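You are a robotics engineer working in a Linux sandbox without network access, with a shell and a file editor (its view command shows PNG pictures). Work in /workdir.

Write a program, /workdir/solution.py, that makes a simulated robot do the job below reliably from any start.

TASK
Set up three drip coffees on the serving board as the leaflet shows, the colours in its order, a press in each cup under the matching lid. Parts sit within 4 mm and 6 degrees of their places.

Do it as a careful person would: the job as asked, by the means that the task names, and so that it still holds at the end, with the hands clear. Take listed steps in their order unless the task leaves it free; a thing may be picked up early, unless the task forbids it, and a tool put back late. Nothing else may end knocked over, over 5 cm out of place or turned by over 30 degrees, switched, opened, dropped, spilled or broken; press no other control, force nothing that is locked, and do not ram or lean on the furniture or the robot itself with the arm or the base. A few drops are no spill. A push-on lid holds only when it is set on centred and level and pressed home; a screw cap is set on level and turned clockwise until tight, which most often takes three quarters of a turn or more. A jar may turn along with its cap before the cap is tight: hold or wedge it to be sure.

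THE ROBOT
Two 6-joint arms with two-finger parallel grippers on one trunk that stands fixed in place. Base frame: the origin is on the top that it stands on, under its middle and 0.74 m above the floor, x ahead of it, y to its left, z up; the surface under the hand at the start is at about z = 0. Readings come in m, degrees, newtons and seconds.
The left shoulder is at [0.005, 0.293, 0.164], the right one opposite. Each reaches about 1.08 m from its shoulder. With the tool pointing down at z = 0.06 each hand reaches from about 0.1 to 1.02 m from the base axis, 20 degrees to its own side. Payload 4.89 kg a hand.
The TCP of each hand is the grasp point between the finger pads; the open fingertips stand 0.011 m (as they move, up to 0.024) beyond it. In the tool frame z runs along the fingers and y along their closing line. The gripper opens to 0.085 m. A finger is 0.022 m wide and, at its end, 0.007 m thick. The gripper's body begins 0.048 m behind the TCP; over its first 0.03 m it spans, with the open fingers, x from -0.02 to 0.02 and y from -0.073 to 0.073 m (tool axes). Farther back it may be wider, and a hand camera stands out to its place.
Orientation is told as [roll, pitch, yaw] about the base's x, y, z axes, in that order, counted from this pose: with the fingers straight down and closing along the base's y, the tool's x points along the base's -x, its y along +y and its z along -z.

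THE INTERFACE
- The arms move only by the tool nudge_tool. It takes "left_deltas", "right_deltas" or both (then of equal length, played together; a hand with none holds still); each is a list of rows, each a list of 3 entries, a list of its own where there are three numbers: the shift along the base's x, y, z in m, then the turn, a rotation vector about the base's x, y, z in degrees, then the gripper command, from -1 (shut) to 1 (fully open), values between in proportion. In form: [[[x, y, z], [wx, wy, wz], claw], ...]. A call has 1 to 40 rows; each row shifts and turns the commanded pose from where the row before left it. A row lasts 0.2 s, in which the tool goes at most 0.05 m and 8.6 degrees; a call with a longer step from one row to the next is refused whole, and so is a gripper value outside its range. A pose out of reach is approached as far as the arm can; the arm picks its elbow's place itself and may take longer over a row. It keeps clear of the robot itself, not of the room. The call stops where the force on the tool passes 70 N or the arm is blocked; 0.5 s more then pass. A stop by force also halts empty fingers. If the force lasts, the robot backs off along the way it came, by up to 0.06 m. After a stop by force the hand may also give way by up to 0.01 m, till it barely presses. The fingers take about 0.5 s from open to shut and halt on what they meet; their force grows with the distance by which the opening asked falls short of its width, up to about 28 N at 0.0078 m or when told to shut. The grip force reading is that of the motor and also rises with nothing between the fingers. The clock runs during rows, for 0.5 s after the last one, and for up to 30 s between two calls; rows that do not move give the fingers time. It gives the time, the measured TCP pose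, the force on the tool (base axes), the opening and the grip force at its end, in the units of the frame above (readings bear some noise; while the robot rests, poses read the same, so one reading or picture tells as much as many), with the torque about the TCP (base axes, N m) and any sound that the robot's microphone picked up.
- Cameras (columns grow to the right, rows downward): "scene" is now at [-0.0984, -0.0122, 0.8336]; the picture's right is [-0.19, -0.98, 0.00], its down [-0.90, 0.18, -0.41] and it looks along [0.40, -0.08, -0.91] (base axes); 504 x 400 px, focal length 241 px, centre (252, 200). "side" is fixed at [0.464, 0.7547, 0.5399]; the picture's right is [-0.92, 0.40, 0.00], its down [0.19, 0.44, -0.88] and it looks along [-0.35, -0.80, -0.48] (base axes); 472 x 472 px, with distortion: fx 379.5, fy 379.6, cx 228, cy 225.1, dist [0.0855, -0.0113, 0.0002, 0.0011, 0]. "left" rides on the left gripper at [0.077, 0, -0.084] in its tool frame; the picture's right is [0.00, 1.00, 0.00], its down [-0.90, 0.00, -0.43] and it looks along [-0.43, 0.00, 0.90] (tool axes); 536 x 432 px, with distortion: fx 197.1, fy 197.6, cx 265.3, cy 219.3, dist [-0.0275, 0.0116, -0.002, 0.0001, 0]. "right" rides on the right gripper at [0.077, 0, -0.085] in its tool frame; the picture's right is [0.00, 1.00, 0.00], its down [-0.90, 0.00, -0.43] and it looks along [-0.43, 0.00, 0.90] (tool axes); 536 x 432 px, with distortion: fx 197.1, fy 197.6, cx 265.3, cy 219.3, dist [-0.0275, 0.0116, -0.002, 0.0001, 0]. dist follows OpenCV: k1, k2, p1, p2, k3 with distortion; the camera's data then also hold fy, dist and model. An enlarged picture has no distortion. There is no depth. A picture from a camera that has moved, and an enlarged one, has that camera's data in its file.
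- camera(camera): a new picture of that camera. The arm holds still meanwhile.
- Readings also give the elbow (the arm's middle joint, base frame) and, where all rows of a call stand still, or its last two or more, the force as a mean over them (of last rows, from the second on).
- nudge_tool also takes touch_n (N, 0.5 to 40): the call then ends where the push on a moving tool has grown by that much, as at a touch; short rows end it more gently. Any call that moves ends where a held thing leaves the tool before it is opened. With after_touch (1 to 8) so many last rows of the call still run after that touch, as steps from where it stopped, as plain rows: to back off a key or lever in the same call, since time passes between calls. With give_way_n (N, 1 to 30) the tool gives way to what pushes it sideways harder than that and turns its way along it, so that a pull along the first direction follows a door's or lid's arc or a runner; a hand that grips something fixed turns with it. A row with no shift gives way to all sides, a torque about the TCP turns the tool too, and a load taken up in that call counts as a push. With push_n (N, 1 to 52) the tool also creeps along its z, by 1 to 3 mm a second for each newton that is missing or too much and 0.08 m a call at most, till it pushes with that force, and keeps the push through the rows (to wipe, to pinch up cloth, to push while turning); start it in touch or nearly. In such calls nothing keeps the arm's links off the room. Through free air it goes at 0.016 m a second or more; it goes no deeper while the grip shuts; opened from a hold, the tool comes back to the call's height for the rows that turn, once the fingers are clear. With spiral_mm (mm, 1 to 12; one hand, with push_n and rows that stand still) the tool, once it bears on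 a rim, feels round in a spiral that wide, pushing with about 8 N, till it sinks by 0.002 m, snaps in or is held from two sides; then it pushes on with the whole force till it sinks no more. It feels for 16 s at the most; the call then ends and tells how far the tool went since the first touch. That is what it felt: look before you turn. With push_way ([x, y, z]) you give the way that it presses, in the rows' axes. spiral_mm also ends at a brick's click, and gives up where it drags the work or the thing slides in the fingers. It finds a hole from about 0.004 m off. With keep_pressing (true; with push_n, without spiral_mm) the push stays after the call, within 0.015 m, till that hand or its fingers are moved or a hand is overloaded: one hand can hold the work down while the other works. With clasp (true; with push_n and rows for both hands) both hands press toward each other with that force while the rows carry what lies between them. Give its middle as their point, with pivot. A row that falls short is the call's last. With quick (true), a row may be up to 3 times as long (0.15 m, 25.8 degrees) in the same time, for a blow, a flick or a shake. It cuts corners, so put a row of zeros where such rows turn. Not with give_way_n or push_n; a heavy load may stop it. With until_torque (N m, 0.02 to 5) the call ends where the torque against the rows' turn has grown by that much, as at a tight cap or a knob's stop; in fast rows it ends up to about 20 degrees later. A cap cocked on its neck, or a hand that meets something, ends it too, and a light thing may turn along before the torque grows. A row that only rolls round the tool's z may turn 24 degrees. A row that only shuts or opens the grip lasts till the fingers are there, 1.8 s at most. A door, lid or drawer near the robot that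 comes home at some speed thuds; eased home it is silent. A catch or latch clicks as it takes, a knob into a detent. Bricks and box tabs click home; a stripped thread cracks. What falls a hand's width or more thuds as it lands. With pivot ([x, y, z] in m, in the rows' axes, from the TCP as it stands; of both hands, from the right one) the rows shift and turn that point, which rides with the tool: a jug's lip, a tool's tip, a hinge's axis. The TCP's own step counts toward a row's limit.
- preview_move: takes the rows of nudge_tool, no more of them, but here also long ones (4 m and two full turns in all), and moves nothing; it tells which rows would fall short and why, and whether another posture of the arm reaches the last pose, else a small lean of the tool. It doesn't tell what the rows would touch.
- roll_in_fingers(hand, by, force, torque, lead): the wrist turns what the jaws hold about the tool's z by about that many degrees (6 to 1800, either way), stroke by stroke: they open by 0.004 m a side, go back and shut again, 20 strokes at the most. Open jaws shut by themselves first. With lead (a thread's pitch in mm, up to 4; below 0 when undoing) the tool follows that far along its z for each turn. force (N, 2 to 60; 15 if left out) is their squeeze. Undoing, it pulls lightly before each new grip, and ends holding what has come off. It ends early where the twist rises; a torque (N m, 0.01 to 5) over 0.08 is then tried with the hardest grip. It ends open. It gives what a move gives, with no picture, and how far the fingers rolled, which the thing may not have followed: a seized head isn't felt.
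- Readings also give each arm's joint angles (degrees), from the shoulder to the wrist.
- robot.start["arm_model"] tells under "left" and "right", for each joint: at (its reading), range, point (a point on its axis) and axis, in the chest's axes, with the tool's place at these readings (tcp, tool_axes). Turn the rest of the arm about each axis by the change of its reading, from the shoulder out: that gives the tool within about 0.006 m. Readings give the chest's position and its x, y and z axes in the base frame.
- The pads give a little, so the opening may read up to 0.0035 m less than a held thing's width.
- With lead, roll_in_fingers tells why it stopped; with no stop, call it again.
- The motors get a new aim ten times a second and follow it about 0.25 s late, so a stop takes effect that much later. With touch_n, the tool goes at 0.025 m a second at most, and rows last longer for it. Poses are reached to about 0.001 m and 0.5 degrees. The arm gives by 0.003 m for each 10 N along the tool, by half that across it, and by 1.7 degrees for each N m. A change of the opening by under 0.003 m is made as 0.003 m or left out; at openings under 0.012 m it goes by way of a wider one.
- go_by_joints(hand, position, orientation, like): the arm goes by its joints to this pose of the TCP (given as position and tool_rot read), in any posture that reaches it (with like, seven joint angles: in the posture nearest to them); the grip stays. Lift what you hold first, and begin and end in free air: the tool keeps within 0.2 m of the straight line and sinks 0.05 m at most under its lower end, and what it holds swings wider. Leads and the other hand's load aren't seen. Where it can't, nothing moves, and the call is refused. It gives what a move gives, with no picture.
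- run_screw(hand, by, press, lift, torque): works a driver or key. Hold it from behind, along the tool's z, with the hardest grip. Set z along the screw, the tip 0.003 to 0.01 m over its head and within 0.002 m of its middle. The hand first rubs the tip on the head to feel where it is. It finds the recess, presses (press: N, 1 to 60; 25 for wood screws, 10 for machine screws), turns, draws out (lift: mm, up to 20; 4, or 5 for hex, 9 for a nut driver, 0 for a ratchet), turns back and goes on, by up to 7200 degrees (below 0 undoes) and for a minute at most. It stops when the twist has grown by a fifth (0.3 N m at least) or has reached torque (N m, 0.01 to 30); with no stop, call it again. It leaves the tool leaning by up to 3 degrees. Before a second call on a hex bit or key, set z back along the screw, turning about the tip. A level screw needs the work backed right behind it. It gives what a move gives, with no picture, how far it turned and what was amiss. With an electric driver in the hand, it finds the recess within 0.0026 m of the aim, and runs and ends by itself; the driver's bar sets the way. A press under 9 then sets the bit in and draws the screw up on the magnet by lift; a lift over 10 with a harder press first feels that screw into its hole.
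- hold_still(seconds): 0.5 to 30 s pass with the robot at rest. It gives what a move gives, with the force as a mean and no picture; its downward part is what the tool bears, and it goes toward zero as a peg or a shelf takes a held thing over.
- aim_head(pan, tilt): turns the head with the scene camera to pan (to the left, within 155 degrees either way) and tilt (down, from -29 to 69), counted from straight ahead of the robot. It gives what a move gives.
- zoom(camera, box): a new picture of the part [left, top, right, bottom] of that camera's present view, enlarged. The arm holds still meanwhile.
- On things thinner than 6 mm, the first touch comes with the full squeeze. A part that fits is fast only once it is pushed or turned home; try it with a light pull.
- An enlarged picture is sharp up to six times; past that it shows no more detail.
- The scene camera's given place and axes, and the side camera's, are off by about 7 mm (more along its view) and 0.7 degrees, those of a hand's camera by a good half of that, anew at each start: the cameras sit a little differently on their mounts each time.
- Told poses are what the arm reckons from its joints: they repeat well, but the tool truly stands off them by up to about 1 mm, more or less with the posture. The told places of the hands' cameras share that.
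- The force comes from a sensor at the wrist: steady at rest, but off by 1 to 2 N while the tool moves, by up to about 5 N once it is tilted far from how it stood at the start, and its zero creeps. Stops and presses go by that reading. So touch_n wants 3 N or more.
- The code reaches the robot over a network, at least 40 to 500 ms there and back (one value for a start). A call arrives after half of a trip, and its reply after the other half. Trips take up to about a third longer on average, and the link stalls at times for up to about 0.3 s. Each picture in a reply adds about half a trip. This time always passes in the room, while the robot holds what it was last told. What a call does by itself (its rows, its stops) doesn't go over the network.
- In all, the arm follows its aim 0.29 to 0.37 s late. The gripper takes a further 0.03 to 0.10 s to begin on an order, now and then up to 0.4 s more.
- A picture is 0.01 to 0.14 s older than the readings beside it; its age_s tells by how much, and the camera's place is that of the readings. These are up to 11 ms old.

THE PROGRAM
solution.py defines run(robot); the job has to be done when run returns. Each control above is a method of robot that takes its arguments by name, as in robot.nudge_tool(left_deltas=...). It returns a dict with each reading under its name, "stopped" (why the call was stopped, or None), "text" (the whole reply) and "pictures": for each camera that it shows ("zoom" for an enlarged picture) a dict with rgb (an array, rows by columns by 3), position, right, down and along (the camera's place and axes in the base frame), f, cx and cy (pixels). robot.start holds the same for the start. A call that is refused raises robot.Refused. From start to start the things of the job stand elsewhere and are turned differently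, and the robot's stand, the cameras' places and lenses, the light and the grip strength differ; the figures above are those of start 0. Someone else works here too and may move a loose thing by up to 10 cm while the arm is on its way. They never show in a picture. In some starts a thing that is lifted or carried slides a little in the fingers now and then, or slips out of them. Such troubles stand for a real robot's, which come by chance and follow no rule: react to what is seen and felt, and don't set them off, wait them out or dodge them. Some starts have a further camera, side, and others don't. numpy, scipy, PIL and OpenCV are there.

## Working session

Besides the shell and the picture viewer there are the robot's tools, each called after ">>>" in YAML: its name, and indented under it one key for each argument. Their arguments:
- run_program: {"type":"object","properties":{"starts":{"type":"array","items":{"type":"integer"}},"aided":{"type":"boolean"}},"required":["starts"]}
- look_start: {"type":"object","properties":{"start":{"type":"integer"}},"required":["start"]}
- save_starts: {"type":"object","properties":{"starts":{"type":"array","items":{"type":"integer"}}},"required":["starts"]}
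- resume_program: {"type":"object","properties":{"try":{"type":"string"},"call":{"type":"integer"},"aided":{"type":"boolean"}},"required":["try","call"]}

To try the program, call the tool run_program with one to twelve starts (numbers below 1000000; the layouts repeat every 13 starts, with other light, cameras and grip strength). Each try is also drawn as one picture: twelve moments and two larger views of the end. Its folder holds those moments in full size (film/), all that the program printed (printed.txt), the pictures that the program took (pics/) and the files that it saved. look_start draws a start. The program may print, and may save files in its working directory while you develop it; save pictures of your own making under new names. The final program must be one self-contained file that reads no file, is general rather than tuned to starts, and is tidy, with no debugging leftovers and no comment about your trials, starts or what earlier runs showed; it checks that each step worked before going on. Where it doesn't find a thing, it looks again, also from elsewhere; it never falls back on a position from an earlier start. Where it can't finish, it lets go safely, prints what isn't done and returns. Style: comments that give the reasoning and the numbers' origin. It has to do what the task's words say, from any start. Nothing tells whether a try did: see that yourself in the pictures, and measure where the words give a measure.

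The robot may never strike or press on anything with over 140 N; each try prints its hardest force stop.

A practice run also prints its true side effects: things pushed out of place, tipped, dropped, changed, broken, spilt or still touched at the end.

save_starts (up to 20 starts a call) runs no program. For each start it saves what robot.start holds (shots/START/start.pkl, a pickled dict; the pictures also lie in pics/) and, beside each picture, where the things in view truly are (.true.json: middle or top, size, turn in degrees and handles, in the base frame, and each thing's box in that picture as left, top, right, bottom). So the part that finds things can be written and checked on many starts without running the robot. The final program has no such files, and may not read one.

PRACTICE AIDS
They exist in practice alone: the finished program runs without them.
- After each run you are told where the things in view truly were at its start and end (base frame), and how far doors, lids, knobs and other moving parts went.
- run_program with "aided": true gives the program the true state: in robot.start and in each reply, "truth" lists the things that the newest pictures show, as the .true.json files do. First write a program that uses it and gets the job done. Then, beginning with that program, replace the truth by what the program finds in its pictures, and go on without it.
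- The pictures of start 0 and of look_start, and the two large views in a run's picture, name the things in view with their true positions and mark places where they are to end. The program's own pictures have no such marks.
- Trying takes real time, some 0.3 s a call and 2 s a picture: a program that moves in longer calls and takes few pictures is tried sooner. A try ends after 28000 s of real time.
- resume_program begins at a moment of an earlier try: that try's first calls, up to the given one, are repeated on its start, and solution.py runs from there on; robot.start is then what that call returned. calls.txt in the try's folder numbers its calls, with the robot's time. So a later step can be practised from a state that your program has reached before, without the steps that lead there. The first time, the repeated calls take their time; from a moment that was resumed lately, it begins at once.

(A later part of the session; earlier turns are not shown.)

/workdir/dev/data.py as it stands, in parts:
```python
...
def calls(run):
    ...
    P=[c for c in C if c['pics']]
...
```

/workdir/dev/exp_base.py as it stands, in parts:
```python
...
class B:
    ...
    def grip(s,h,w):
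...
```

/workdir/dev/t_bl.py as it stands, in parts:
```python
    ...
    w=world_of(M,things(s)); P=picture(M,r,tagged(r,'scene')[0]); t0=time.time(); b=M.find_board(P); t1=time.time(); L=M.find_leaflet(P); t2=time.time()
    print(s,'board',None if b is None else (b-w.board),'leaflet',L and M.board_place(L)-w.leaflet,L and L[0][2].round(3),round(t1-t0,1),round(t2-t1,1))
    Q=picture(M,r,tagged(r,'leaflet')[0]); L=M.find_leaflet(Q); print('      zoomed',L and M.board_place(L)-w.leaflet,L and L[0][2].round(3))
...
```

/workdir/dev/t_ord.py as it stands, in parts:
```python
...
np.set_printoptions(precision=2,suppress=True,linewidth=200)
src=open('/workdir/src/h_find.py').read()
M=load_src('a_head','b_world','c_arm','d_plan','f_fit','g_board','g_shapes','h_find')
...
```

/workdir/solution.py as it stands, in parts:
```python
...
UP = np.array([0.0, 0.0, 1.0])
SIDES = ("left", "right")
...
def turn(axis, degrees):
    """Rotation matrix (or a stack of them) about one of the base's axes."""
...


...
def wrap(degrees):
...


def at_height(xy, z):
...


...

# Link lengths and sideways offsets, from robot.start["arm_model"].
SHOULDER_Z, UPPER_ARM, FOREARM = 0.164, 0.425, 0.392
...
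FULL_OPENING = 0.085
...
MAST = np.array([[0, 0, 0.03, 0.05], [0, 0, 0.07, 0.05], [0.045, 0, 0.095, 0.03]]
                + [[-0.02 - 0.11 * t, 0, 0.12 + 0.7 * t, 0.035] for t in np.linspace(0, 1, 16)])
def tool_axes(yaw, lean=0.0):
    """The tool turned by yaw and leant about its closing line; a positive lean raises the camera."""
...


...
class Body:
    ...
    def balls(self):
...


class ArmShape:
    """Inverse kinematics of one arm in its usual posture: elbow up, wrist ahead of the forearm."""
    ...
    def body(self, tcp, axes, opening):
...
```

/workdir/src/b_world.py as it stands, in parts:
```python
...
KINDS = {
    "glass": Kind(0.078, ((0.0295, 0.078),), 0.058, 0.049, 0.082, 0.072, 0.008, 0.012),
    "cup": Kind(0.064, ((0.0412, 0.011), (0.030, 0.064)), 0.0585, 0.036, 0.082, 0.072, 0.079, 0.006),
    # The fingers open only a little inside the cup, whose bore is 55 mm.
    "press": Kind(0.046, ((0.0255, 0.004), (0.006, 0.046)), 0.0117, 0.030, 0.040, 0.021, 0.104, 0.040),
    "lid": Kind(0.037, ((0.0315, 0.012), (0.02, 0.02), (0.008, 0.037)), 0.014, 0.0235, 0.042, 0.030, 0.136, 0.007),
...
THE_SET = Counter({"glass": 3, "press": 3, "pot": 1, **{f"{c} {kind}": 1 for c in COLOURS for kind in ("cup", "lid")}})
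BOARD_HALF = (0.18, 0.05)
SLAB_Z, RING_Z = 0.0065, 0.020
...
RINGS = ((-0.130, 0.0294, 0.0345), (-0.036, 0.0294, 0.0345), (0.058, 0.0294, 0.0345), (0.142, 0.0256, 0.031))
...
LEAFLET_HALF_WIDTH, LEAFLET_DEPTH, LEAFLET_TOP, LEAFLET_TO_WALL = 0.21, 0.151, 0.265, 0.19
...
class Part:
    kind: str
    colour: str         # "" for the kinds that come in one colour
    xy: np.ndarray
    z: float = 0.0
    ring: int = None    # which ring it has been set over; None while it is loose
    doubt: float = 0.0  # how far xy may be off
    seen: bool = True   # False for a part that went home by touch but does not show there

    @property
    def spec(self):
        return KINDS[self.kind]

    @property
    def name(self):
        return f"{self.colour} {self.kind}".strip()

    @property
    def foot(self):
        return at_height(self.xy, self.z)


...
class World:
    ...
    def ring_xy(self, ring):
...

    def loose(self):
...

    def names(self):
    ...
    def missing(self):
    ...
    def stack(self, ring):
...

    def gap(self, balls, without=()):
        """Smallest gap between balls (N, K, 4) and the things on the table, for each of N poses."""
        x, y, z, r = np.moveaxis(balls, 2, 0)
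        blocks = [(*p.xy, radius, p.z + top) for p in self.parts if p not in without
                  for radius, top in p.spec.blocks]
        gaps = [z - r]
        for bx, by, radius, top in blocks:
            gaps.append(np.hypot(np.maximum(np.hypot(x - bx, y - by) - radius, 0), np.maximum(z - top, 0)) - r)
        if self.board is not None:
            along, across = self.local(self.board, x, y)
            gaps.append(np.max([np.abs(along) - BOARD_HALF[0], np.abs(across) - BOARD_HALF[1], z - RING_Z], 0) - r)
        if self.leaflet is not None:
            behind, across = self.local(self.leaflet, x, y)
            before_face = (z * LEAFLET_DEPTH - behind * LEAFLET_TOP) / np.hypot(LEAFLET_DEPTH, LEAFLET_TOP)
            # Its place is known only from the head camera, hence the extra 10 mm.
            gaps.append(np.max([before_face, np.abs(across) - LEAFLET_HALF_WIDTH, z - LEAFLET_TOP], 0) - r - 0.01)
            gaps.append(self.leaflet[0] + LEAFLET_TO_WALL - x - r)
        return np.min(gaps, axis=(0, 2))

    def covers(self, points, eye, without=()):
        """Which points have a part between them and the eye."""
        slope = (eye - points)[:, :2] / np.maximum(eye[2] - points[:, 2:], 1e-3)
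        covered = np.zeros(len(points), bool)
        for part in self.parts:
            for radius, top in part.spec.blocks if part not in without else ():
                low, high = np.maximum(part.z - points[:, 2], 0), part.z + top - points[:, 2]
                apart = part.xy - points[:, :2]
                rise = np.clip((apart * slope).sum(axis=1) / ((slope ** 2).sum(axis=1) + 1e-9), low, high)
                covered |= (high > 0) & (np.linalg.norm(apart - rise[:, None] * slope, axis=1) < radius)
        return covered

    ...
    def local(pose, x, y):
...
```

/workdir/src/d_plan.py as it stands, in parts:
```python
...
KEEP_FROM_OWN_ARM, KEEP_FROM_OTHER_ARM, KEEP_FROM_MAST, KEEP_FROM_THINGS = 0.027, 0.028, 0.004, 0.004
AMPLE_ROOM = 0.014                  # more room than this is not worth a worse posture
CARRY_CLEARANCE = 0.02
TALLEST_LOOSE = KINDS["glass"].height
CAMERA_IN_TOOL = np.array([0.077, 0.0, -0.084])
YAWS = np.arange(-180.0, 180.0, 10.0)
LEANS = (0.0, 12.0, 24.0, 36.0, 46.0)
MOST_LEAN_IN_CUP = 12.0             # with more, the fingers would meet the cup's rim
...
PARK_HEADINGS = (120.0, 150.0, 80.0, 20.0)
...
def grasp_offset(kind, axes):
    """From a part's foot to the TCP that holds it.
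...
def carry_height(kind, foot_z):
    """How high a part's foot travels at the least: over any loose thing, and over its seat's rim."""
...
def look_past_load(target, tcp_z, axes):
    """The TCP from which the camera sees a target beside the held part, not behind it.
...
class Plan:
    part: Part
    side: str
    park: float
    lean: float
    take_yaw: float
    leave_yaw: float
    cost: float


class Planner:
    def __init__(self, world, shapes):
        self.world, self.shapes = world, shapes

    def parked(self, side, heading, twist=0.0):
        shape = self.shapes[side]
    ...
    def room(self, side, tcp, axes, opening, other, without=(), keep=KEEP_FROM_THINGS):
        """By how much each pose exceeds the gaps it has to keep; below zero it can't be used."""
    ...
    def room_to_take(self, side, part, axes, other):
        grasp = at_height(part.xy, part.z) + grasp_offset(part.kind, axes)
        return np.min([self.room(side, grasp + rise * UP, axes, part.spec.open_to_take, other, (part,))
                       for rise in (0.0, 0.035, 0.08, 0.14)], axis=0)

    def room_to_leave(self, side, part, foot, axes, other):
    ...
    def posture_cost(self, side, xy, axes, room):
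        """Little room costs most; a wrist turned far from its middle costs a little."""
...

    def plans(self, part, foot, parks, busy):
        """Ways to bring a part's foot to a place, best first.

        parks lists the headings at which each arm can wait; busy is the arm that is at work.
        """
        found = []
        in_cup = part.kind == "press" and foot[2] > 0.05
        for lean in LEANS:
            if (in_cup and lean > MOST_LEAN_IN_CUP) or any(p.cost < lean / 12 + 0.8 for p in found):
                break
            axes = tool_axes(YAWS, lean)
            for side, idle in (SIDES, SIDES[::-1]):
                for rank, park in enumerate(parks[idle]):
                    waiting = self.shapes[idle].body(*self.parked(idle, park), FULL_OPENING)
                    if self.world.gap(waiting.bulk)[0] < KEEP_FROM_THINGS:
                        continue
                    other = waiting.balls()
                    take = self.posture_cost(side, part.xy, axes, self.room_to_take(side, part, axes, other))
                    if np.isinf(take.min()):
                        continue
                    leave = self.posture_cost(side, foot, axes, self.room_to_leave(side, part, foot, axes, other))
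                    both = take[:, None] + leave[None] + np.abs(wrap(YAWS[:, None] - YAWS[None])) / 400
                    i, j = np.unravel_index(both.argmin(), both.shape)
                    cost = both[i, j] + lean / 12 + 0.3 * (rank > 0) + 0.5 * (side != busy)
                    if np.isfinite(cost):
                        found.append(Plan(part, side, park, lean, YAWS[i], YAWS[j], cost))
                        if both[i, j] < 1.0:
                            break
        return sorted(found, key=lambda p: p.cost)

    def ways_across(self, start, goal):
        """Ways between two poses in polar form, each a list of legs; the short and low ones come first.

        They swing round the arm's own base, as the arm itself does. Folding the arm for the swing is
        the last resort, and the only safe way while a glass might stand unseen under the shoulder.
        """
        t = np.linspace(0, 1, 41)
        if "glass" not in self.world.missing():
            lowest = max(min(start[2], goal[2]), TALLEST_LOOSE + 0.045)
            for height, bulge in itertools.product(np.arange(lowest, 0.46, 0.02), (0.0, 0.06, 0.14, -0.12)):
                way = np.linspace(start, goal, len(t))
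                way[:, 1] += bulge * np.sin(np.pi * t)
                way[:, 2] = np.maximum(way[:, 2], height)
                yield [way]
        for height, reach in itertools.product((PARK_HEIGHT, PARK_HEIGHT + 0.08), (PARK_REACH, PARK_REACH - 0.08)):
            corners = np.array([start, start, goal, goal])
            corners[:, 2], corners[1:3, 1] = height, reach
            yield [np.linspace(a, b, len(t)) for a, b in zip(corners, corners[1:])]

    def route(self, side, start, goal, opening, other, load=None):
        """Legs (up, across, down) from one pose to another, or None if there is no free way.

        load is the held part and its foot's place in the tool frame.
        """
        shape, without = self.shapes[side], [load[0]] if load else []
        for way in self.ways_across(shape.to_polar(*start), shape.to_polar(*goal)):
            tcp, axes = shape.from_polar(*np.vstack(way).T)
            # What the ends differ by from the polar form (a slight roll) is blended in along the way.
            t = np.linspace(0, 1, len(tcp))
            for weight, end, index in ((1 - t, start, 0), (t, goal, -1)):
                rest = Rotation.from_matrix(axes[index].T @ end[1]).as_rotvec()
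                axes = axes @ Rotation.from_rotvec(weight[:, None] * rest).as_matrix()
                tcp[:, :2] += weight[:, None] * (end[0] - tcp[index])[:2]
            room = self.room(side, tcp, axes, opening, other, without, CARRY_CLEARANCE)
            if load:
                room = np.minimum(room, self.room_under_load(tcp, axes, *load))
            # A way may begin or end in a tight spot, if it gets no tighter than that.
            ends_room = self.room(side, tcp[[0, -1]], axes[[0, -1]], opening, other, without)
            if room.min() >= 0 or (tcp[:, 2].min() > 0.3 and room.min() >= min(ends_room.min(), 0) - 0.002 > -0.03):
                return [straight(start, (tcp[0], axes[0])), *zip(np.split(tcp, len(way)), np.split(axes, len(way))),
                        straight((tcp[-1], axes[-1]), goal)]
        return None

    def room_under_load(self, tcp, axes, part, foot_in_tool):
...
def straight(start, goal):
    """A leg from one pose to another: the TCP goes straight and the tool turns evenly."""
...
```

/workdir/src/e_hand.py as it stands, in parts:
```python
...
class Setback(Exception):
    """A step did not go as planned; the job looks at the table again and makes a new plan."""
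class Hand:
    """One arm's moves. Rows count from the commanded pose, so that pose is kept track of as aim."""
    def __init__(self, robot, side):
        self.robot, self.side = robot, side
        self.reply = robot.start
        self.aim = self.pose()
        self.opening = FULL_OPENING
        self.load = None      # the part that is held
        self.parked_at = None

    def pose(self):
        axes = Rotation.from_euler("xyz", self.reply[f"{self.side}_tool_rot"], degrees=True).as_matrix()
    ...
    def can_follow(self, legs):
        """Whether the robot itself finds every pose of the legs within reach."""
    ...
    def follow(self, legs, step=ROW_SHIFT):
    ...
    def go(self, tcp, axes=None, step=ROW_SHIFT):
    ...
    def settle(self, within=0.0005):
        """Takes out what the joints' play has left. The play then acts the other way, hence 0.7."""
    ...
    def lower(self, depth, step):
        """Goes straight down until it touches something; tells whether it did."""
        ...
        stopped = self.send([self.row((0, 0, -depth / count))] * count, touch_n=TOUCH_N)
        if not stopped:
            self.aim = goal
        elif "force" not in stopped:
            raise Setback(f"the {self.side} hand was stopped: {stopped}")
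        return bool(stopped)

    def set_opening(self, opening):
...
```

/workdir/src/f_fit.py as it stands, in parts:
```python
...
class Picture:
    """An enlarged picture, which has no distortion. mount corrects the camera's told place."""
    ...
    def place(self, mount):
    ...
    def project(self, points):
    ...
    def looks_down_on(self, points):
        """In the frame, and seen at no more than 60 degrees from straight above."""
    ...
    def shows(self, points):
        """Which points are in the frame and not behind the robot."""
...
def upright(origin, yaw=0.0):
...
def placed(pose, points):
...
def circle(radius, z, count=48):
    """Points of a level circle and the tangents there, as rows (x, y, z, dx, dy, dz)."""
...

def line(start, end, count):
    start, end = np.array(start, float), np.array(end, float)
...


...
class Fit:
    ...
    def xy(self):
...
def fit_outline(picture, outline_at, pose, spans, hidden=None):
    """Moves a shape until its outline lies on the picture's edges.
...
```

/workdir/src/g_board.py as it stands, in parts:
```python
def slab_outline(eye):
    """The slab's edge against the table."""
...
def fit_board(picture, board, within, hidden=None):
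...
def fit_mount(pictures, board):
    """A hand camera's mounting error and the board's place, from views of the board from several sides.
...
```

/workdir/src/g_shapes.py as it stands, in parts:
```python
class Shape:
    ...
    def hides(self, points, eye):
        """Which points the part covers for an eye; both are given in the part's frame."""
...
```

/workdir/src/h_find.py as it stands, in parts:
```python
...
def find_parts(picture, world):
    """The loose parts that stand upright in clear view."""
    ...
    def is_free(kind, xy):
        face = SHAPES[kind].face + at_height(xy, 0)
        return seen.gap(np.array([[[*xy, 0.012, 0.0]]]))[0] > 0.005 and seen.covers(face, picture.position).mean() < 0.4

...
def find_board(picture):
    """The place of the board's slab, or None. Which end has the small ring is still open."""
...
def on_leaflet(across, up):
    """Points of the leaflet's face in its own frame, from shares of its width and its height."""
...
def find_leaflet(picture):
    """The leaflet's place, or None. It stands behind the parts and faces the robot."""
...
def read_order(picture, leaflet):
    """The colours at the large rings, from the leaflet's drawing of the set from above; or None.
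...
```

```bash
cd /workdir && python - <<'E'
def sub(f,a,b):
    s=open(f).read(); assert s.count(a)==1,(f,a,s.count(a)); open(f,'w').write(s.replace(a,b))
sub('src/d_plan.py','''    part: Part
    side: str
    park: float
''','''    part: Part
    goal: Part          # the same part as it will stand afterwards
    side: str
    park: float         # where the other arm waits meanwhile
''')
sub('src/d_plan.py','''        self.world, self.shapes = world, shapes
''','''        self.world, self.shapes = world, shapes
        self.failures = Counter()       # by (part's name, side, lean), so that a next try differs
''')
sub('src/d_plan.py','grasp = at_height(part.xy, part.z) + grasp_offset','grasp = part.foot + grasp_offset')
sub('src/d_plan.py','for rise in (0.0, 0.035, 0.08, 0.14)]','for rise in (0.0, 0.035, 0.08, HOVER)]')
sub('src/d_plan.py','CARRY_CLEARANCE = 0.02\n','CARRY_CLEARANCE = 0.02\nHOVER = 0.14                        # above a grasp; the camera then sees 0.16 m all round the part\n')
s=open('src/d_plan.py').read()
a=s.index('    def plans('); b=s.index('    def ways_across')
s=s[:a]+'''    def best_plan(self, part, goal, parks, busy):
        """The best way to bring a part to its goal, or None.

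        parks lists the headings at which each arm can wait, the handiest first; busy is the arm at work.
        """
        found = []
        in_cup = part.kind == "press" and goal.ring is not None
        for lean in LEANS:
            if (in_cup and lean > MOST_LEAN_IN_CUP) or any(p.cost < lean / 12 + 0.8 for p in found):
                break
            axes = tool_axes(YAWS, lean)
            for side, idle in (SIDES, SIDES[::-1]):
                for rank, park in enumerate(parks[idle]):
                    waiting = self.shapes[idle].body(*self.parked(idle, park), FULL_OPENING)
                    if self.world.gap(waiting.bulk)[0] < KEEP_FROM_THINGS:
                        continue
                    other = waiting.balls()
                    take = self.posture_cost(side, part.xy, axes, self.room_to_take(side, part, axes, other))
                    if np.isinf(take.min()):
                        continue
                    leave = self.posture_cost(side, goal.xy, axes, self.room_to_leave(side, part, goal.foot, axes, other))
                    both = take[:, None] + leave[None] + np.abs(wrap(YAWS[:, None] - YAWS[None])) / 400
                    i, j = np.unravel_index(both.argmin(), both.shape)
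                    cost = (both[i, j] + lean / 12 + 0.3 * (rank > 0) + 0.5 * (side != busy)
                            + 2 * self.failures[part.name, side, lean])
                    if np.isfinite(cost):
                        found.append(Plan(part, goal, side, park, lean, YAWS[i], YAWS[j], cost))
                        if both[i, j] < 1.0:
                            break
        return min(found, key=lambda p: p.cost, default=None)

    def free_spots(self, part):
        """Places to set a part aside, nearest first: in the open, with a hand's room all round."""
        spots = np.array(list(itertools.product(np.arange(0.1, 0.5, 0.04), np.arange(-0.52, 0.53, 0.04))))
        open_all_round = self.world.gap(np.insert(spots, [2, 2], [0.012, 0.0], axis=1)[:, None], (part,), 0.0) > 0.07
        for centre, radius in [(shape.base[:2], 0.28) for shape in self.shapes.values()] + [((0, 0), 0.17), (part.xy, 0.06)]:
            open_all_round &= np.linalg.norm(spots - centre, axis=1) > radius
        return sorted(spots[open_all_round], key=lambda spot: np.linalg.norm(spot - part.xy))

'''+s[b:]
s=s.replace('''    def route(self, side, start, goal, opening, other, load=None):
        """Legs (up, across, down) from one pose to another, or None if there is no free way.
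''','''    def routes(self, side, start, goal, opening, other, load=None):
        """The free ways from one pose to another, each as legs: up, across, down.
''').replace('''                return [straight(start, (tcp[0], axes[0])), *zip(np.split(tcp, len(way)), np.split(axes, len(way))),
                        straight((tcp[-1], axes[-1]), goal)]
        return None
''','''                yield [straight(start, (tcp[0], axes[0])), *zip(np.split(tcp, len(way)), np.split(axes, len(way))),
                       straight((tcp[-1], axes[-1]), goal)]
''')
s=s.replace('''        open_all_round = self.world.gap(np.insert(spots, [2, 2], [0.012, 0.0], axis=1)[:, None], (part,), 0.0) > 0.07
''','''        open_all_round = self.world.clearing(spots, (part,)) > 0.07
''')
open('src/d_plan.py','w').write(s)
sub('src/b_world.py','''    def gap(self, balls, without=()):
        """Smallest gap between balls (N, K, 4) and the things on the table, for each of N poses."""
        x, y, z, r = np.moveaxis(balls, 2, 0)
''','''    def gap(self, balls, without=()):
        """Smallest gap between balls (N, K, 4) and the table or the things on it, for each of N poses."""
        x, y, z, r = np.moveaxis(balls, 2, 0)
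        return np.min([z - r] + self.distances(x, y, z, without), axis=0).min(axis=1)

    def clearing(self, spots, without=()):
        """How far each spot on the table is from the nearest thing."""
        return np.min([np.ones(len(spots))] + self.distances(*spots.T, 0.0 * spots[:, 0], without), axis=0)

    def distances(self, x, y, z, without):
''')
s=open('src/b_world.py').read()
a=s.index('        x, y, z, r = np.moveaxis'); b=s.index('    def covers(')
s=s[:a]+'''        x, y, z, r = np.moveaxis(balls, 2, 0)
        return (np.min([z, *self.distances(x, y, z, without)], axis=0) - r).min(axis=1)

    def clearing(self, spots, without=()):
        """How far each spot (N, 2) on the table is from the nearest thing."""
        x, y = np.transpose(spots)
        return np.min([np.ones(len(x)), *self.distances(x, y, 0 * x, without)], axis=0)

    def distances(self, x, y, z, without):
        """From points to each thing in turn."""
        for part in self.parts:
            for radius, top in part.spec.blocks if part not in without else ():
                sideways = np.hypot(x - part.xy[0], y - part.xy[1]) - radius
                yield np.hypot(np.maximum(sideways, 0), np.maximum(z - part.z - top, 0))
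        if self.board is not None:
            along, across = self.local(self.board, x, y)
            yield np.max([np.abs(along) - BOARD_HALF[0], np.abs(across) - BOARD_HALF[1], z - RING_Z], axis=0)
        if self.leaflet is not None:
            behind, across = self.local(self.leaflet, x, y)
            before_face = (z * LEAFLET_DEPTH - behind * LEAFLET_TOP) / np.hypot(LEAFLET_DEPTH, LEAFLET_TOP)
            # Its place is known only from the head camera, hence the extra 15 mm.
            yield np.max([before_face, np.abs(across) - LEAFLET_HALF_WIDTH, z - LEAFLET_TOP], axis=0) - 0.015
            yield self.leaflet[0] + LEAFLET_TO_WALL - x

'''+s[b:]
open('src/b_world.py','w').write(s)
sub('src/h_find.py',"seen.gap(np.array([[[*xy, 0.012, 0.0]]]))[0] > 0.005","seen.clearing([xy])[0] > 0.005")
sub('src/e_hand.py','''        if not stopped:
            self.aim = goal
''','''        if not stopped:
            # Close to a joint's end the arm may fall short without saying so.
            self.aim = goal if np.linalg.norm(self.pose()[0] - goal[0]) < 0.003 else self.pose()
''')
sub('src/e_hand.py','''        self.load = None      # the part that is held
        self.parked_at = None
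''','''        self.load = None      # the part that is held
        self.grip = None      # its pose in the tool frame
        self.parked_at = None
''')
sub('src/e_hand.py','''    @property
    def force(self):
        return np.array(self.reply[f"{self.side}_contact_force"])
''','''    def holds(self, part):
        """Whether the opening is the part's width, give or take what the pads yield."""
        return abs(self.width - part.spec.width) < 0.0045

    def load_pose(self):
        tcp, axes = self.pose()
        return tcp + axes @ self.grip[0], axes @ self.grip[1]

    def note_load_pose(self, pose):
        tcp, axes = self.pose()
        self.grip = axes.T @ (pose[0] - tcp), axes.T @ pose[1]

    def pose_for_load(self, foot, yaw):
        """The tool's pose that stands the load upright with its foot at a place."""
        axes = turn("z", yaw) @ self.grip[1].T
        return foot - axes @ self.grip[0], axes
''')
sub('src/f_fit.py','''def line(start, end, count):''','''def cylinder(foot, radius, height):
    """Points round the foot and the top of an upright cylinder."""
    return foot + np.vstack([circle(radius, z, 16)[:, :3] for z in (0.0, height)])


def line(start, end, count):''')
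E
cat > src/i_camera.py <<'E'


# ---------------------------------------------------------------------------------------------
# Taking pictures
# ---------------------------------------------------------------------------------------------

class Camera:
    """One of the robot's cameras. It takes enlarged pictures only, as those have no distortion."""

    def __init__(self, robot, name, robot_balls, hand=None):
        self.robot, self.name, self.robot_balls, self.hand = robot, name, robot_balls, hand
        self.lens = robot.start["pictures"][name]
        self.lens_carrier = hand.pose() if hand else None      # the tool's pose that goes with that
        self.mount, self.error_per_metre = np.zeros(6), 0.02   # 7 mm and 0.7 degrees, seen from 0.9 m

    def aim(self, pan, tilt):
        """Turns the head."""
        self.robot.aim_head(pan=pan, tilt=tilt)
        self.lens = self.robot.camera(camera=self.name)["pictures"][self.name]

    def picture(self, data):
        return Picture(data, self.mount, self.error_per_metre, self.robot_balls())

    def outlook(self):
        """The geometry of the present view, without taking a picture."""
        data = dict(self.lens)
        if self.hand:
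            tcp, axes = self.hand.pose()
            swing = axes @ self.lens_carrier[1].T
            data["position"] = tcp + swing @ (data["position"] - self.lens_carrier[0])
            data.update({way: swing @ data[way] for way in ("right", "down", "along")})
        return self.picture(data)

    def zoom(self, points=None):
        """A picture that takes in the points, or else the whole view."""
        size = np.array(self.lens["rgb"].shape[1::-1])
        pixels = np.array([[0, 0], size]) if points is None else self.outlook().project(points)
        low = np.clip(pixels.min(axis=0), 0, size - 40)
        high = np.clip(pixels.max(axis=0), low + 40, size)
        return self.picture(self.robot.zoom(camera=self.name, box=[int(v) for v in (*low, *high)])["pictures"]["zoom"])
E
cat > src/j_job.py <<'E'


# ---------------------------------------------------------------------------------------------
# Keeping track of the table
# ---------------------------------------------------------------------------------------------

# Right outlines have a support of 0.6 to 0.9 in close pictures; outlines on nothing stay under 0.4.
GOOD_SUPPORT = 0.48
# The table is searched in patches that overlap by a part's width: (x range, y range).
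PATCHES = tuple(itertools.product(((-0.06, 0.32), (0.24, 0.64)), ((-0.74, -0.2), (-0.28, 0.28), (0.2, 0.74))))
HEAD_AIMS = ((0.0, 62.0), (12.0, 58.0), (-12.0, 66.0))      # one for each survey, in turn
# The arms' bases hide patches from the head. From these headings the folded arms see all the table.
SEARCH_POSTS = (("left", 40.0), ("right", 40.0), ("left", 100.0), ("left", -20.0), ("left", -80.0),
                ("right", 100.0), ("right", -20.0), ("right", -80.0))
# Views of the board that tell a camera's shift from its tilt: (yaw counted outward, height, lean).
BOARD_VIEWS = ((60.0, 0.16, 0.0), (-20.0, 0.27, 15.0), (-110.0, 0.16, 0.0))


class Workplace:
    """The robot and what it knows of the table: getting about, and looking."""

    def __init__(self, robot):
        self.world = World()
        self.order = None     # the colour for each large ring
        self.hands = {side: Hand(robot, side) for side in SIDES}
        self.planner = Planner(self.world, {side: ArmShape(side, robot.start["arm_model"][side]) for side in SIDES})
        self.cameras = {side: Camera(robot, side, self.robot_balls, hand) for side, hand in self.hands.items()}
        self.head = Camera(robot, "scene", self.robot_balls)
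        self.head_aims = itertools.cycle(HEAD_AIMS)
        self.board_measured = False

    def arm_balls(self, hand):
        tcp, axes = hand.pose()
        return self.planner.shapes[hand.side].body(tcp[None], axes[None], hand.width).balls()

    def robot_balls(self):
        """What may come between a camera and the table; the mast's upper part never does."""
        return np.vstack([MAST[MAST[:, 2] < 0.35]] + [self.arm_balls(hand)[0] for hand in self.hands.values()])

    def other(self, hand):
        return self.hands["right" if hand.side == "left" else "left"]

    def routes(self, hand, start, goal, load=None):
        opening = max(hand.opening, hand.width)
        return self.planner.routes(hand.side, start, goal, opening, self.arm_balls(self.other(hand)), load)

    def try_travel(self, hand, tcp, axes):
        """Takes the first free way that the robot also finds in reach; tells whether there was one."""
        load = (hand.load, hand.grip[0]) if hand.load else None
        for legs in itertools.islice(self.routes(hand, hand.aim, (tcp, axes), load), 0, 40, 3):
            if hand.can_follow(legs):
                hand.follow(legs)
                return True
        return False

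    def travel(self, hand, tcp, axes):
        if not self.try_travel(hand, tcp, axes):
            raise Setback(f"there is no free way for the {hand.side} hand")

    def try_park(self, hand, heading):
        if hand.parked_at != heading:
            tcp, axes = self.planner.parked(hand.side, heading)
            if self.try_travel(hand, tcp[0], axes[0]):
                hand.parked_at = heading
        return hand.parked_at == heading

    def park_both(self):
        """One arm may be in the other's way, or a stack in the way of a shoulder, hence the turns."""
        for heading in PARK_HEADINGS:
            for hand in 2 * list(self.hands.values()):
                if hand.parked_at not in PARK_HEADINGS[:PARK_HEADINGS.index(heading)]:
                    self.try_park(hand, heading)

    def survey(self):
        """Finds everything afresh: with the head camera, and with the hands' where that is not enough."""
        self.park_both()
        self.world.parts = [part for part in self.world.parts if part.ring is not None]
        self.head.aim(*next(self.head_aims))
        self.look_for_board_and_leaflet(self.head)
        self.look_for_parts(self.head)
        for side, heading in SEARCH_POSTS:
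            if self.world.board is not None and self.order and not self.world.missing():
                break
            hand = self.hands[side]
            self.try_park(self.other(hand), PARK_HEADINGS[0])
            if self.try_park(hand, heading):
                if self.world.board is None or not self.order:
                    self.look_for_board_and_leaflet(self.cameras[side])
                self.look_for_parts(self.cameras[side])
        if self.world.board is None or not self.order:
            raise Setback("the board is not to be found" if self.order else "the leaflet cannot be read")
        # A part that did not show in its place and has turned up on the table is loose again.
        for part in [part for part in self.world.parts if not part.seen]:
            if part.name not in self.world.missing():
                self.world.parts.remove(part)
            part.seen = True
        if not self.board_measured:
            for hand in self.hands.values():
                self.measure_board(hand)
            self.board_measured = True

    def look_for_board_and_leaflet(self, camera):
        picture = camera.zoom()
        board = find_board(picture)
        if board is not None and (self.world.board is None or np.linalg.norm(board[:2] - self.world.board[:2]) > 0.03):
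            self.world.board, self.board_measured = board, False
        leaflet = None if self.order else find_leaflet(picture)
        if leaflet is not None:
            self.world.leaflet = flat_place(leaflet)
            close = camera.zoom(placed(leaflet, on_leaflet([-0.1, -0.1, 1.1, 1.1], [-0.1, 1.1, 1.1, -0.1])))
            self.order = read_order(close, leaflet)

    def look_for_parts(self, camera):
        outlook = camera.outlook()
        for x_range, y_range in PATCHES:
            spots = np.array(list(itertools.product(np.linspace(*x_range, 8), np.linspace(*y_range, 10), (0.0, 0.05))))
            in_view = outlook.looks_down_on(spots) & outlook.shows(spots)
            if in_view.mean() > 0.2:
                self.take_note(camera.zoom(spots[in_view]))

    def take_note(self, picture):
        """Brings the list of parts up to date with a picture; gives the parts that it showed."""
        shown = []
        for found in find_parts(picture, self.world):
            # Two parts' middles are at least 51 mm apart, so a find within 35 mm is the same thing.
            there = [part for part in self.world.loose() if np.linalg.norm(part.xy - found.xy) < 0.035]
            known = next((part for part in there if part.name == found.name), None)
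            if known:
                if found.doubt < 2 * known.doubt:
                    known.xy, known.doubt = found.xy, found.doubt
                shown.append(known)
            elif all(found.doubt < 2 * part.doubt for part in there):
                self.world.parts = [part for part in self.world.parts if part not in there] + [found]
                shown.append(found)
        # One too many of a sort means that one was moved: the one whose spot now shows empty.
        for part in self.world.loose():
            surplus = self.world.names()[part.name] > THE_SET[part.name]
            if surplus and part not in shown and picture.shows(cylinder(part.foot, 0.03, 0.05)).all():
                self.world.parts.remove(part)
        return shown

    def measure_board(self, hand):
        """Finds the board's exact place, which way round it lies, and the hand camera's mounting error."""
        self.try_park(self.other(hand), PARK_HEADINGS[0])
        camera, sign = self.cameras[hand.side], self.planner.shapes[hand.side].sign
        over_stacks = max((part.z + part.spec.height for part in self.world.parts if part.ring is not None), default=0)
        middle, pictures = at_height(self.world.board, 0), []
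        whole_board = placed(upright(middle, self.world.board[2]), 1.15 * slab_outline(UP)[:, :3])
        for yaw, height, lean in BOARD_VIEWS:
            for more_yaw, more_height in itertools.product((0, 25, -25, 50, -50), (0.0, 0.06)):
                axes = tool_axes(sign * (yaw + more_yaw), lean)
                tcp = look_past_load(middle, height + more_height + over_stacks, axes) + 0.035 * axes[:, 0] * [1, 1, 0]
                fits = self.planner.room(hand.side, tcp[None], axes[None], hand.opening, self.arm_balls(self.other(hand)))
                if fits[0] > 0 and self.try_travel(hand, tcp, axes):
                    pictures.append(camera.zoom(whole_board))
                    break
        if len(pictures) < 2:
            raise Setback(f"the {hand.side} hand cannot get a view of the board")
        either_way = [self.world.board, self.world.board + [0, 0, 180]]
        board = max(either_way, key=lambda way: sum(fit_board(picture, way, 0.025).support for picture in pictures))
        mount, board, support = fit_mount(pictures, board)
        if support < GOOD_SUPPORT:
            raise Setback(f"the board does not show clearly to the {hand.side} hand")
        camera.mount, camera.error_per_metre, self.world.board = mount, 0.006, board
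        for part in self.world.parts:
            if part.ring is not None:
                part.xy = self.world.ring_xy(part.ring)

    def fit_part(self, picture, part, within):
        """The part's outline fitted near where it should be, past whatever stands in front of it."""
        beside_it = [p for p in self.world.parts if np.linalg.norm(p.xy - part.xy) < 0.02]
        cups_round_it = [p for p in beside_it if p.kind == "cup" and part.kind == "press"]

        def hidden(points):
            covered = self.world.covers(points, picture.position, beside_it)
            for cup in cups_round_it:
                covered |= SHAPES["cup"].hides(points - cup.foot, picture.position - cup.foot)
            return covered

        return fit_outline(picture, SHAPES[part.kind].outline, upright(part.foot), (within, within, 0, 0, 0, 0), hidden)

    def locate(self, hand, part, within):
        """Measures a part's place from close by; tells whether it was there."""
        picture = self.cameras[hand.side].zoom(cylinder(part.foot, SHAPES[part.kind].radius + 0.02, part.spec.height))
        fit = self.fit_part(picture, part, within)
        there = fit.support > GOOD_SUPPORT and np.linalg.norm(fit.xy - part.xy) < 1.5 * within
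        if there:
            part.xy = fit.xy
        return there

    def locate_seat(self, hand, goal):
        """Measures the middle of what a part goes into: a ring, or the glass or cup in that ring."""
        holders = [part for part in self.world.stack(goal.ring) if part.kind in ("glass", "cup")]
        if holders:
            return holders[-1].xy if self.locate(hand, holders[-1], 0.005) else None
        picture = self.cameras[hand.side].zoom(cylinder(at_height(goal.xy, 0), 0.06, RING_Z))
        fit = fit_board(picture, self.world.board, 0.005, lambda points: self.world.covers(points, picture.position))
        return placed(fit.pose, np.array([RINGS[goal.ring][0], 0, 0]))[:2] if fit.support > GOOD_SUPPORT else None

    def locate_load(self, hand):
        """Measures how the part sits in the fingers; tells whether it shows there.

        Between the pads it can only slide and tilt in their plane. So much freedom also lets a wrong
        edge in, and so a slide counts only where it fits clearly better than none.
        """
        shape, expected = SHAPES[hand.load.kind], hand.load_pose()
        picture = self.cameras[hand.side].zoom(cylinder(expected[0] - 0.01 * UP, shape.radius + 0.012, shape.top + 0.01))
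        firm = fit_outline(picture, shape.outline, expected, (0.002, 0.0015, 0.0015, 0, 0, 0))
        slid = fit_outline(picture, shape.outline, expected, (0.012, 0.0015, 0.014, 0, 0.15, 0))
        fit = slid if slid.support > firm.support + 0.04 else firm
        if fit.support > 0.4:
            hand.note_load_pose(fit.pose)
        return fit.support > 0.4


# ---------------------------------------------------------------------------------------------
# The job
# ---------------------------------------------------------------------------------------------

MOST_SETBACKS, MOST_MOVES, SEATING_TRIES = 10, 45, 4
ABOVE_RIM = 0.008       # free moves end this far above what could be touched; the rest is by feel


class Job(Workplace):
    def __init__(self, robot):
        super().__init__(robot)
        self.busy = SIDES[0]
        self.plan = None      # the one that is being carried out
        self.moves = 0

    def open_places(self):
        """The empty places of the leaflet's steps, in its order; each as the part that will stand there."""
        places = []
        for kind, spec in KINDS.items():
            for ring in (3,) if kind == "pot" else range(3):
                if not any(part.kind == kind for part in self.world.stack(ring)):
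                    colour = self.order[ring] if kind in ("cup", "lid") else ""
                    places.append(Part(kind, colour, self.world.ring_xy(ring), spec.seat_z, ring))
        return places

    def best_plan(self, part, goal):
        parks = {side: sorted(PARK_HEADINGS, key=lambda heading: heading != hand.parked_at)
                 for side, hand in self.hands.items()}
        return self.planner.best_plan(part, goal, parks, self.busy)

    def next_plan(self):
        """The easiest move of the present step; what goes first leaves more room for the rest."""
        places = self.open_places()
        moves = [(part, goal) for goal in places if goal.kind == places[0].kind
                 for part in self.world.loose() if part.name == goal.name]
        if not moves:
            raise Setback(f"no {places[0].name} is to be found")
        plans = []
        for part, goal in sorted(moves, key=lambda move: np.linalg.norm(move[0].xy - move[1].xy)):
            plans += filter(None, [self.best_plan(part, goal)])
            if plans and plans[-1].cost < 1.0:
                break
        return min(plans, key=lambda plan: plan.cost) if plans else self.plan_to_make_room(moves)

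    def plan_to_make_room(self, moves):
        """Sets a part down where it can be taken anew in a better hold, or else a neighbour that hems it in."""
        wanted = list(dict.fromkeys(part for part, _ in moves))
        neighbours = sorted((np.linalg.norm(part.xy - other.xy), index) for index, other in enumerate(self.world.loose())
                            for part in wanted if other not in wanted)
        for part in wanted + [self.world.loose()[index] for apart, index in neighbours if apart < 0.15]:
            spots = self.planner.free_spots(part)
            for spot in spots[::max(len(spots) // 6, 1)]:
                plan = self.best_plan(part, Part(part.kind, part.colour, spot))
                if plan:
                    return plan
        raise Setback(f"neither hand can get at the {wanted[0].name}")

    def look_pose(self, hand, goal, yaw):
        """Where the camera sees the seat beside the held part, and the part against a plain background."""
        tcp, axes = hand.pose_for_load(at_height(goal.xy, carry_height(goal.kind, goal.z)), yaw)
        return look_past_load(goal.foot + goal.spec.entry * UP, tcp[2], axes), axes

    def take(self, hand, plan):
        """Picks the part up. Tells False if it had been moved or had less room than was thought."""
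        part, spec = plan.part, plan.part.spec
        axes = tool_axes(plan.take_yaw, plan.lean)
        offset = grasp_offset(part.kind, axes)
        hand.opening = spec.open_to_take
        self.travel(hand, part.foot + offset + HOVER * UP, axes)
        if not self.still_there(hand, part):
            return False
        if self.planner.room_to_take(hand.side, part, axes[None], self.arm_balls(self.other(hand)))[0] < 0:
            return False
        rise = spec.height - spec.tip_z + ABOVE_RIM
        hand.go(part.foot + offset + rise * UP)
        if not self.locate(hand, part, 0.006):
            hand.go(part.foot + offset + HOVER * UP)
            if self.still_there(hand, part):
                raise Setback(f"the {part.name} does not show clearly from close by")
            return False
        hand.go(part.foot + offset + rise * UP)
        hand.settle()
        if hand.lower(rise, 0.005):
            raise Setback(f"a finger met something on the way down to the {part.name}")
        hand.set_opening(0.0)
        if not hand.holds(part):
            hand.set_opening(spec.open_to_take)
            raise Setback(f"the fingers missed the {part.name}")
        hand.load = part
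        hand.note_load_pose(upright(part.foot, plan.take_yaw))
        hand.go(hand.aim[0] + 0.03 * UP, step=0.015)
        return True

    def still_there(self, hand, part):
        """Looks at a part and its surroundings, as far as someone may have moved it."""
        picture = self.cameras[hand.side].zoom(cylinder(part.foot, 0.15, 0.05))
        if part in self.take_note(picture):
            return True
        if part in self.world.parts:
            self.world.parts.remove(part)
        if part.name in self.world.missing():
            raise Setback(f"the {part.name} is no longer where it was")
        return False

    def lower_load(self, hand, goal, yaw):
        """Brings the load over its goal and down by feel; tells whether it went all the way home.

        On a rim it stops a whole entry too high, which is 6 mm at the least.
        """
        spec = goal.spec
        over = hand.pose_for_load(at_height(goal.xy, hand.load_pose()[0][2]), yaw)
        near = hand.pose_for_load(goal.foot + (spec.entry + ABOVE_RIM) * UP, yaw)
        hand.follow([straight(hand.aim, over), straight(over, near)])
        hand.settle()
        hand.lower(spec.entry + ABOVE_RIM + 0.008, 0.003)
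        self.check_hold(hand)
        return abs(hand.load_pose()[0][2] - goal.z) < np.clip(0.4 * spec.entry, 0.003, 0.008)

    def check_hold(self, hand):
        if not hand.holds(hand.load):
            raise Setback(f"the {hand.load.name} slipped out of the fingers")

    def put(self, hand, plan):
        part, goal = plan.part, plan.goal
        for _ in range(SEATING_TRIES):
            self.travel(hand, *self.look_pose(hand, goal, plan.leave_yaw))
            self.check_hold(hand)
            if goal.ring is not None:
                seat = self.locate_seat(hand, goal)
                if seat is None:
                    raise Setback(f"the seat for the {part.name} does not show where it was")
                goal.xy = seat
            if not self.locate_load(hand):
                raise Setback(f"the {part.name} sits badly in the fingers")
            if self.lower_load(hand, goal, plan.leave_yaw):
                break
            hand.go(hand.aim[0] + (goal.spec.entry + ABOVE_RIM) * UP, step=0.015)
        else:
            raise Setback(f"the {part.name} would not go home")
        part.xy, part.z, part.ring = goal.xy, goal.z, goal.ring
        self.release(hand)
        if not self.locate(hand, part, 0.003):
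            part.seen = False
            raise Setback(f"the {part.name} does not show where it was put")

    def release(self, hand):
        spec, hand.load = hand.load.spec, None
        hand.set_opening(spec.open_to_leave)
        hand.go(hand.aim[0] + (spec.height - spec.tip_z + 0.025) * UP, step=0.02)

    def carry_out(self, plan):
        hand, self.plan, self.busy = self.hands[plan.side], plan, plan.side
        if not self.try_park(self.other(hand), plan.park):
            self.park_both()
            if not self.try_park(self.other(hand), plan.park):
                raise Setback("the other arm cannot get out of the way")
        if self.take(hand, plan):
            self.put(hand, plan)
        self.plan = None

    def get_clear(self):
        """After a setback: puts back what is held and lifts the hand away."""
        plan, self.plan = self.plan, None
        if plan:
            self.planner.failures[plan.part.name, plan.side, plan.lean] += 1
        hand = self.hands[self.busy]
        if hand.load and not hand.holds(hand.load):
            self.world.parts.remove(hand.load)
            hand.load = None
        if hand.load:
            try:
                self.travel(hand, *hand.pose_for_load(hand.load.foot + 0.1 * UP, plan.take_yaw))
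            finally:
                # Wherever it has got to, the part is lowered until it stands; it is never dropped.
                hand.lower(hand.load_pose()[0][2] + 0.01, 0.005)
                hand.load.xy = hand.load_pose()[0][:2]
                self.release(hand)

    def inspect(self):
        """A last look from the head, with the arms away: is each stack's top where it belongs?"""
        self.park_both()
        picture = self.head.zoom(cylinder(at_height(self.world.board, 0), BOARD_HALF[0] + 0.03, 0.18))
        tops = [self.world.stack(ring)[-1] for ring in range(len(RINGS))]
        for part in tops:
            part.seen = self.fit_part(picture, part, 0.025).support > 0.4
        if self.world.missing():
            raise Setback(f"not to be seen in its place: {', '.join(self.world.missing())}")

    def work(self):
        self.survey()
        while self.open_places():
            self.moves += 1
            if self.moves > MOST_MOVES:
                raise Setback("too many moves have come to nothing")
            self.carry_out(self.next_plan())
        self.inspect()


def run(robot):
    job, troubles = Job(robot), Counter()
    while sum(troubles.values()) < MOST_SETBACKS and max(troubles.values(), default=0) < 4:
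        try:
            job.get_clear()
            job.work()
            print("Done: three drip coffees and the sugar pot stand on the board.")
            return
        except (Setback, robot.Refused) as trouble:
            print(f"Setback: {trouble}.")
            troubles[str(trouble)] += 1
    for step in (job.get_clear, job.park_both):
        try:
            step()
        except (Setback, robot.Refused) as trouble:
            print(f"Setback: {trouble}.")
    if job.order and job.world.board is not None:
        left = [goal.name for goal in job.open_places()] + [part.name for part in job.world.parts if not part.seen]
        print(f"Not done: {', '.join(left) or 'the last check'}.")
    else:
        print("Not done: nothing has been set up.")
E
sed -i 's/board_place/flat_place/g' src/*.py dev/*.py
cat > dev/wrap.py <<'E'


# ---- development wrapper (not part of the solution)
import pickle as _pk, time as _tm, traceback as _tb
np.set_printoptions(precision=4,suppress=True,linewidth=200)
_LOG=[]; _R=[None]
def _say(*a): _LOG.append(f'[{_R[0].n}] '+' '.join(str(x) for x in a))
class _Log:
    def __init__(s,robot): s.r=robot; s.start=robot.start; s.Refused=robot.Refused; s.n=0; s.calls=[]; s.tag=None; s.truth=robot.start.get('truth')
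    def __getattr__(s,name):
        def f(**k):
            import sys
            fr=sys._getframe(1); st=[]
            while fr: st.append(fr.f_code.co_name); fr=fr.f_back
            r=getattr(s.r,name)(**k); s.n+=1
            s.calls.append(dict(n=s.n,name=name,args=k,tag=tuple(x for x in st[1:6] if x!='g'),real=_tm.time(),reply={a:b for a,b in r.items() if a!='pictures'},pics={c:{a:b for a,b in p.items() if a!='rgb'} for c,p in r.get('pictures',{}).items()}))
            if 'truth' in r: s.truth=r['truth']
            odd=[l for l in r.get('text','').split('\n') if ('leant' in l or 'short' in l or ('stopped' in l and 'as much as was asked' not in l) or 'sound' in l or 'heard' in l)]
            if odd: _say('  !!',name,' / '.join(odd)[:300])
            return r
        return f
def _hook(owner,name,after):
    fn=getattr(owner,name) if not isinstance(owner,dict) else owner[name]
    def g(*a,**k):
        r=fn(*a,**k); after(r,*a,**k); return r
    if isinstance(owner,dict): owner[name]=g
    else: setattr(owner,name,g)
_FITS=[]
_hook(globals(),'fit_outline',lambda r,*a,**k:_FITS.append(r))
_hook(globals(),'fit_mount',lambda r,p,b:_say('mount',len(p),r))
def _true(name,at):
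    T=[t for t in (_R[0].truth or []) if t['name'].split()[-1]==name.split()[-1] and (' ' not in name or t['name'].split()[0]==name.split()[0])]
    t=min(T,key=lambda t:np.linalg.norm(np.array(t['centre'])-at),default=None)
    return '' if t is None else f"true-me {np.round((np.array(t['centre'])-at)*1000,1)} tilt {t['tilt']}"
_hook(Workplace,'take_note',lambda r,s,p:_say('  note',[q.name for q in r],'missing',dict(s.world.missing()),'extra',dict(s.world.names()-THE_SET)))
_hook(Workplace,'survey',lambda r,s:_say('SURVEYED',s.order,s.world.board,s.world.leaflet,[(p.name,p.xy.round(3).tolist()) for p in s.world.loose()]))
_hook(Workplace,'fit_part',lambda r,s,pic,p,w:_say('  fit',p.name,f'sup {r.support:.2f} shift',np.round((r.xy-p.xy)*1000,1),_true(p.name,r.pose[0]+p.spec.height/2*UP)))
_hook(Workplace,'locate_seat',lambda r,s,h,g:_say('  seat',f'{_FITS[-1].support:.2f}',None if r is None else np.round((r-s.world.ring_xy(g.ring))*1000,1)))
def _ll(r,s,h):
    p=h.load_pose(); nom=h.pose()[0]-grasp_offset(h.load.kind,h.pose()[1])
    _say('  load',f'firm {_FITS[-2].support:.2f} slid {_FITS[-1].support:.2f}','off',np.round((p[0]-nom)@p[1]*1000,1),'tilt',round(np.degrees(np.arccos(min(p[1][2,2],1))),1),'w',h.width,_true(h.load.name,placed(p,h.load.spec.height/2*UP)))
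_hook(Workplace,'locate_load',_ll)
_hook(Job,'lower_load',lambda r,s,h,g,y:_say('  lowered',r,np.round((h.load_pose()[0]-g.foot)*1000,1),'touch' if h.reply['stopped'] else 'NO TOUCH'))
_hook(Job,'next_plan',lambda p,s:_say('PLAN',p.part.name,p.part.xy,'->',p.goal.ring,p.goal.xy,p.side,'park',p.park,'lean',p.lean,p.take_yaw,p.leave_yaw,round(p.cost,1)))
_hook(Job,'take',lambda r,s,h,p:_say('  take',r,h.width))
_hook(Setback,'__init__',lambda r,s,m:_say('SETBACK',m))
_run=run
def run(robot):
    r=_R[0]=_Log(robot)
    try: _run(r)
    except Exception: _say(_tb.format_exc()); raise
    finally:
        _pk.dump(r.calls,open('calls.pkl','wb')); open('log.txt','w').write('\n'.join(_LOG))
        print('real',round(_tm.time()-r.calls[0]['real']))
E
cat > dev/build.sh <<'E'
#!/bin/bash
cd /workdir; cat src/[a-z]_*.py > solution.py; [ "$1" = dev ] && cat dev/wrap.py >> solution.py; python -c "import ast;ast.parse(open('solution.py').read())"; wc -l solution.py
E
chmod +x dev/build.sh; dev/build.sh dev; python -c "
exec(open('/workdir/solution.py').read())"
```

```text
1661 solution.py
```

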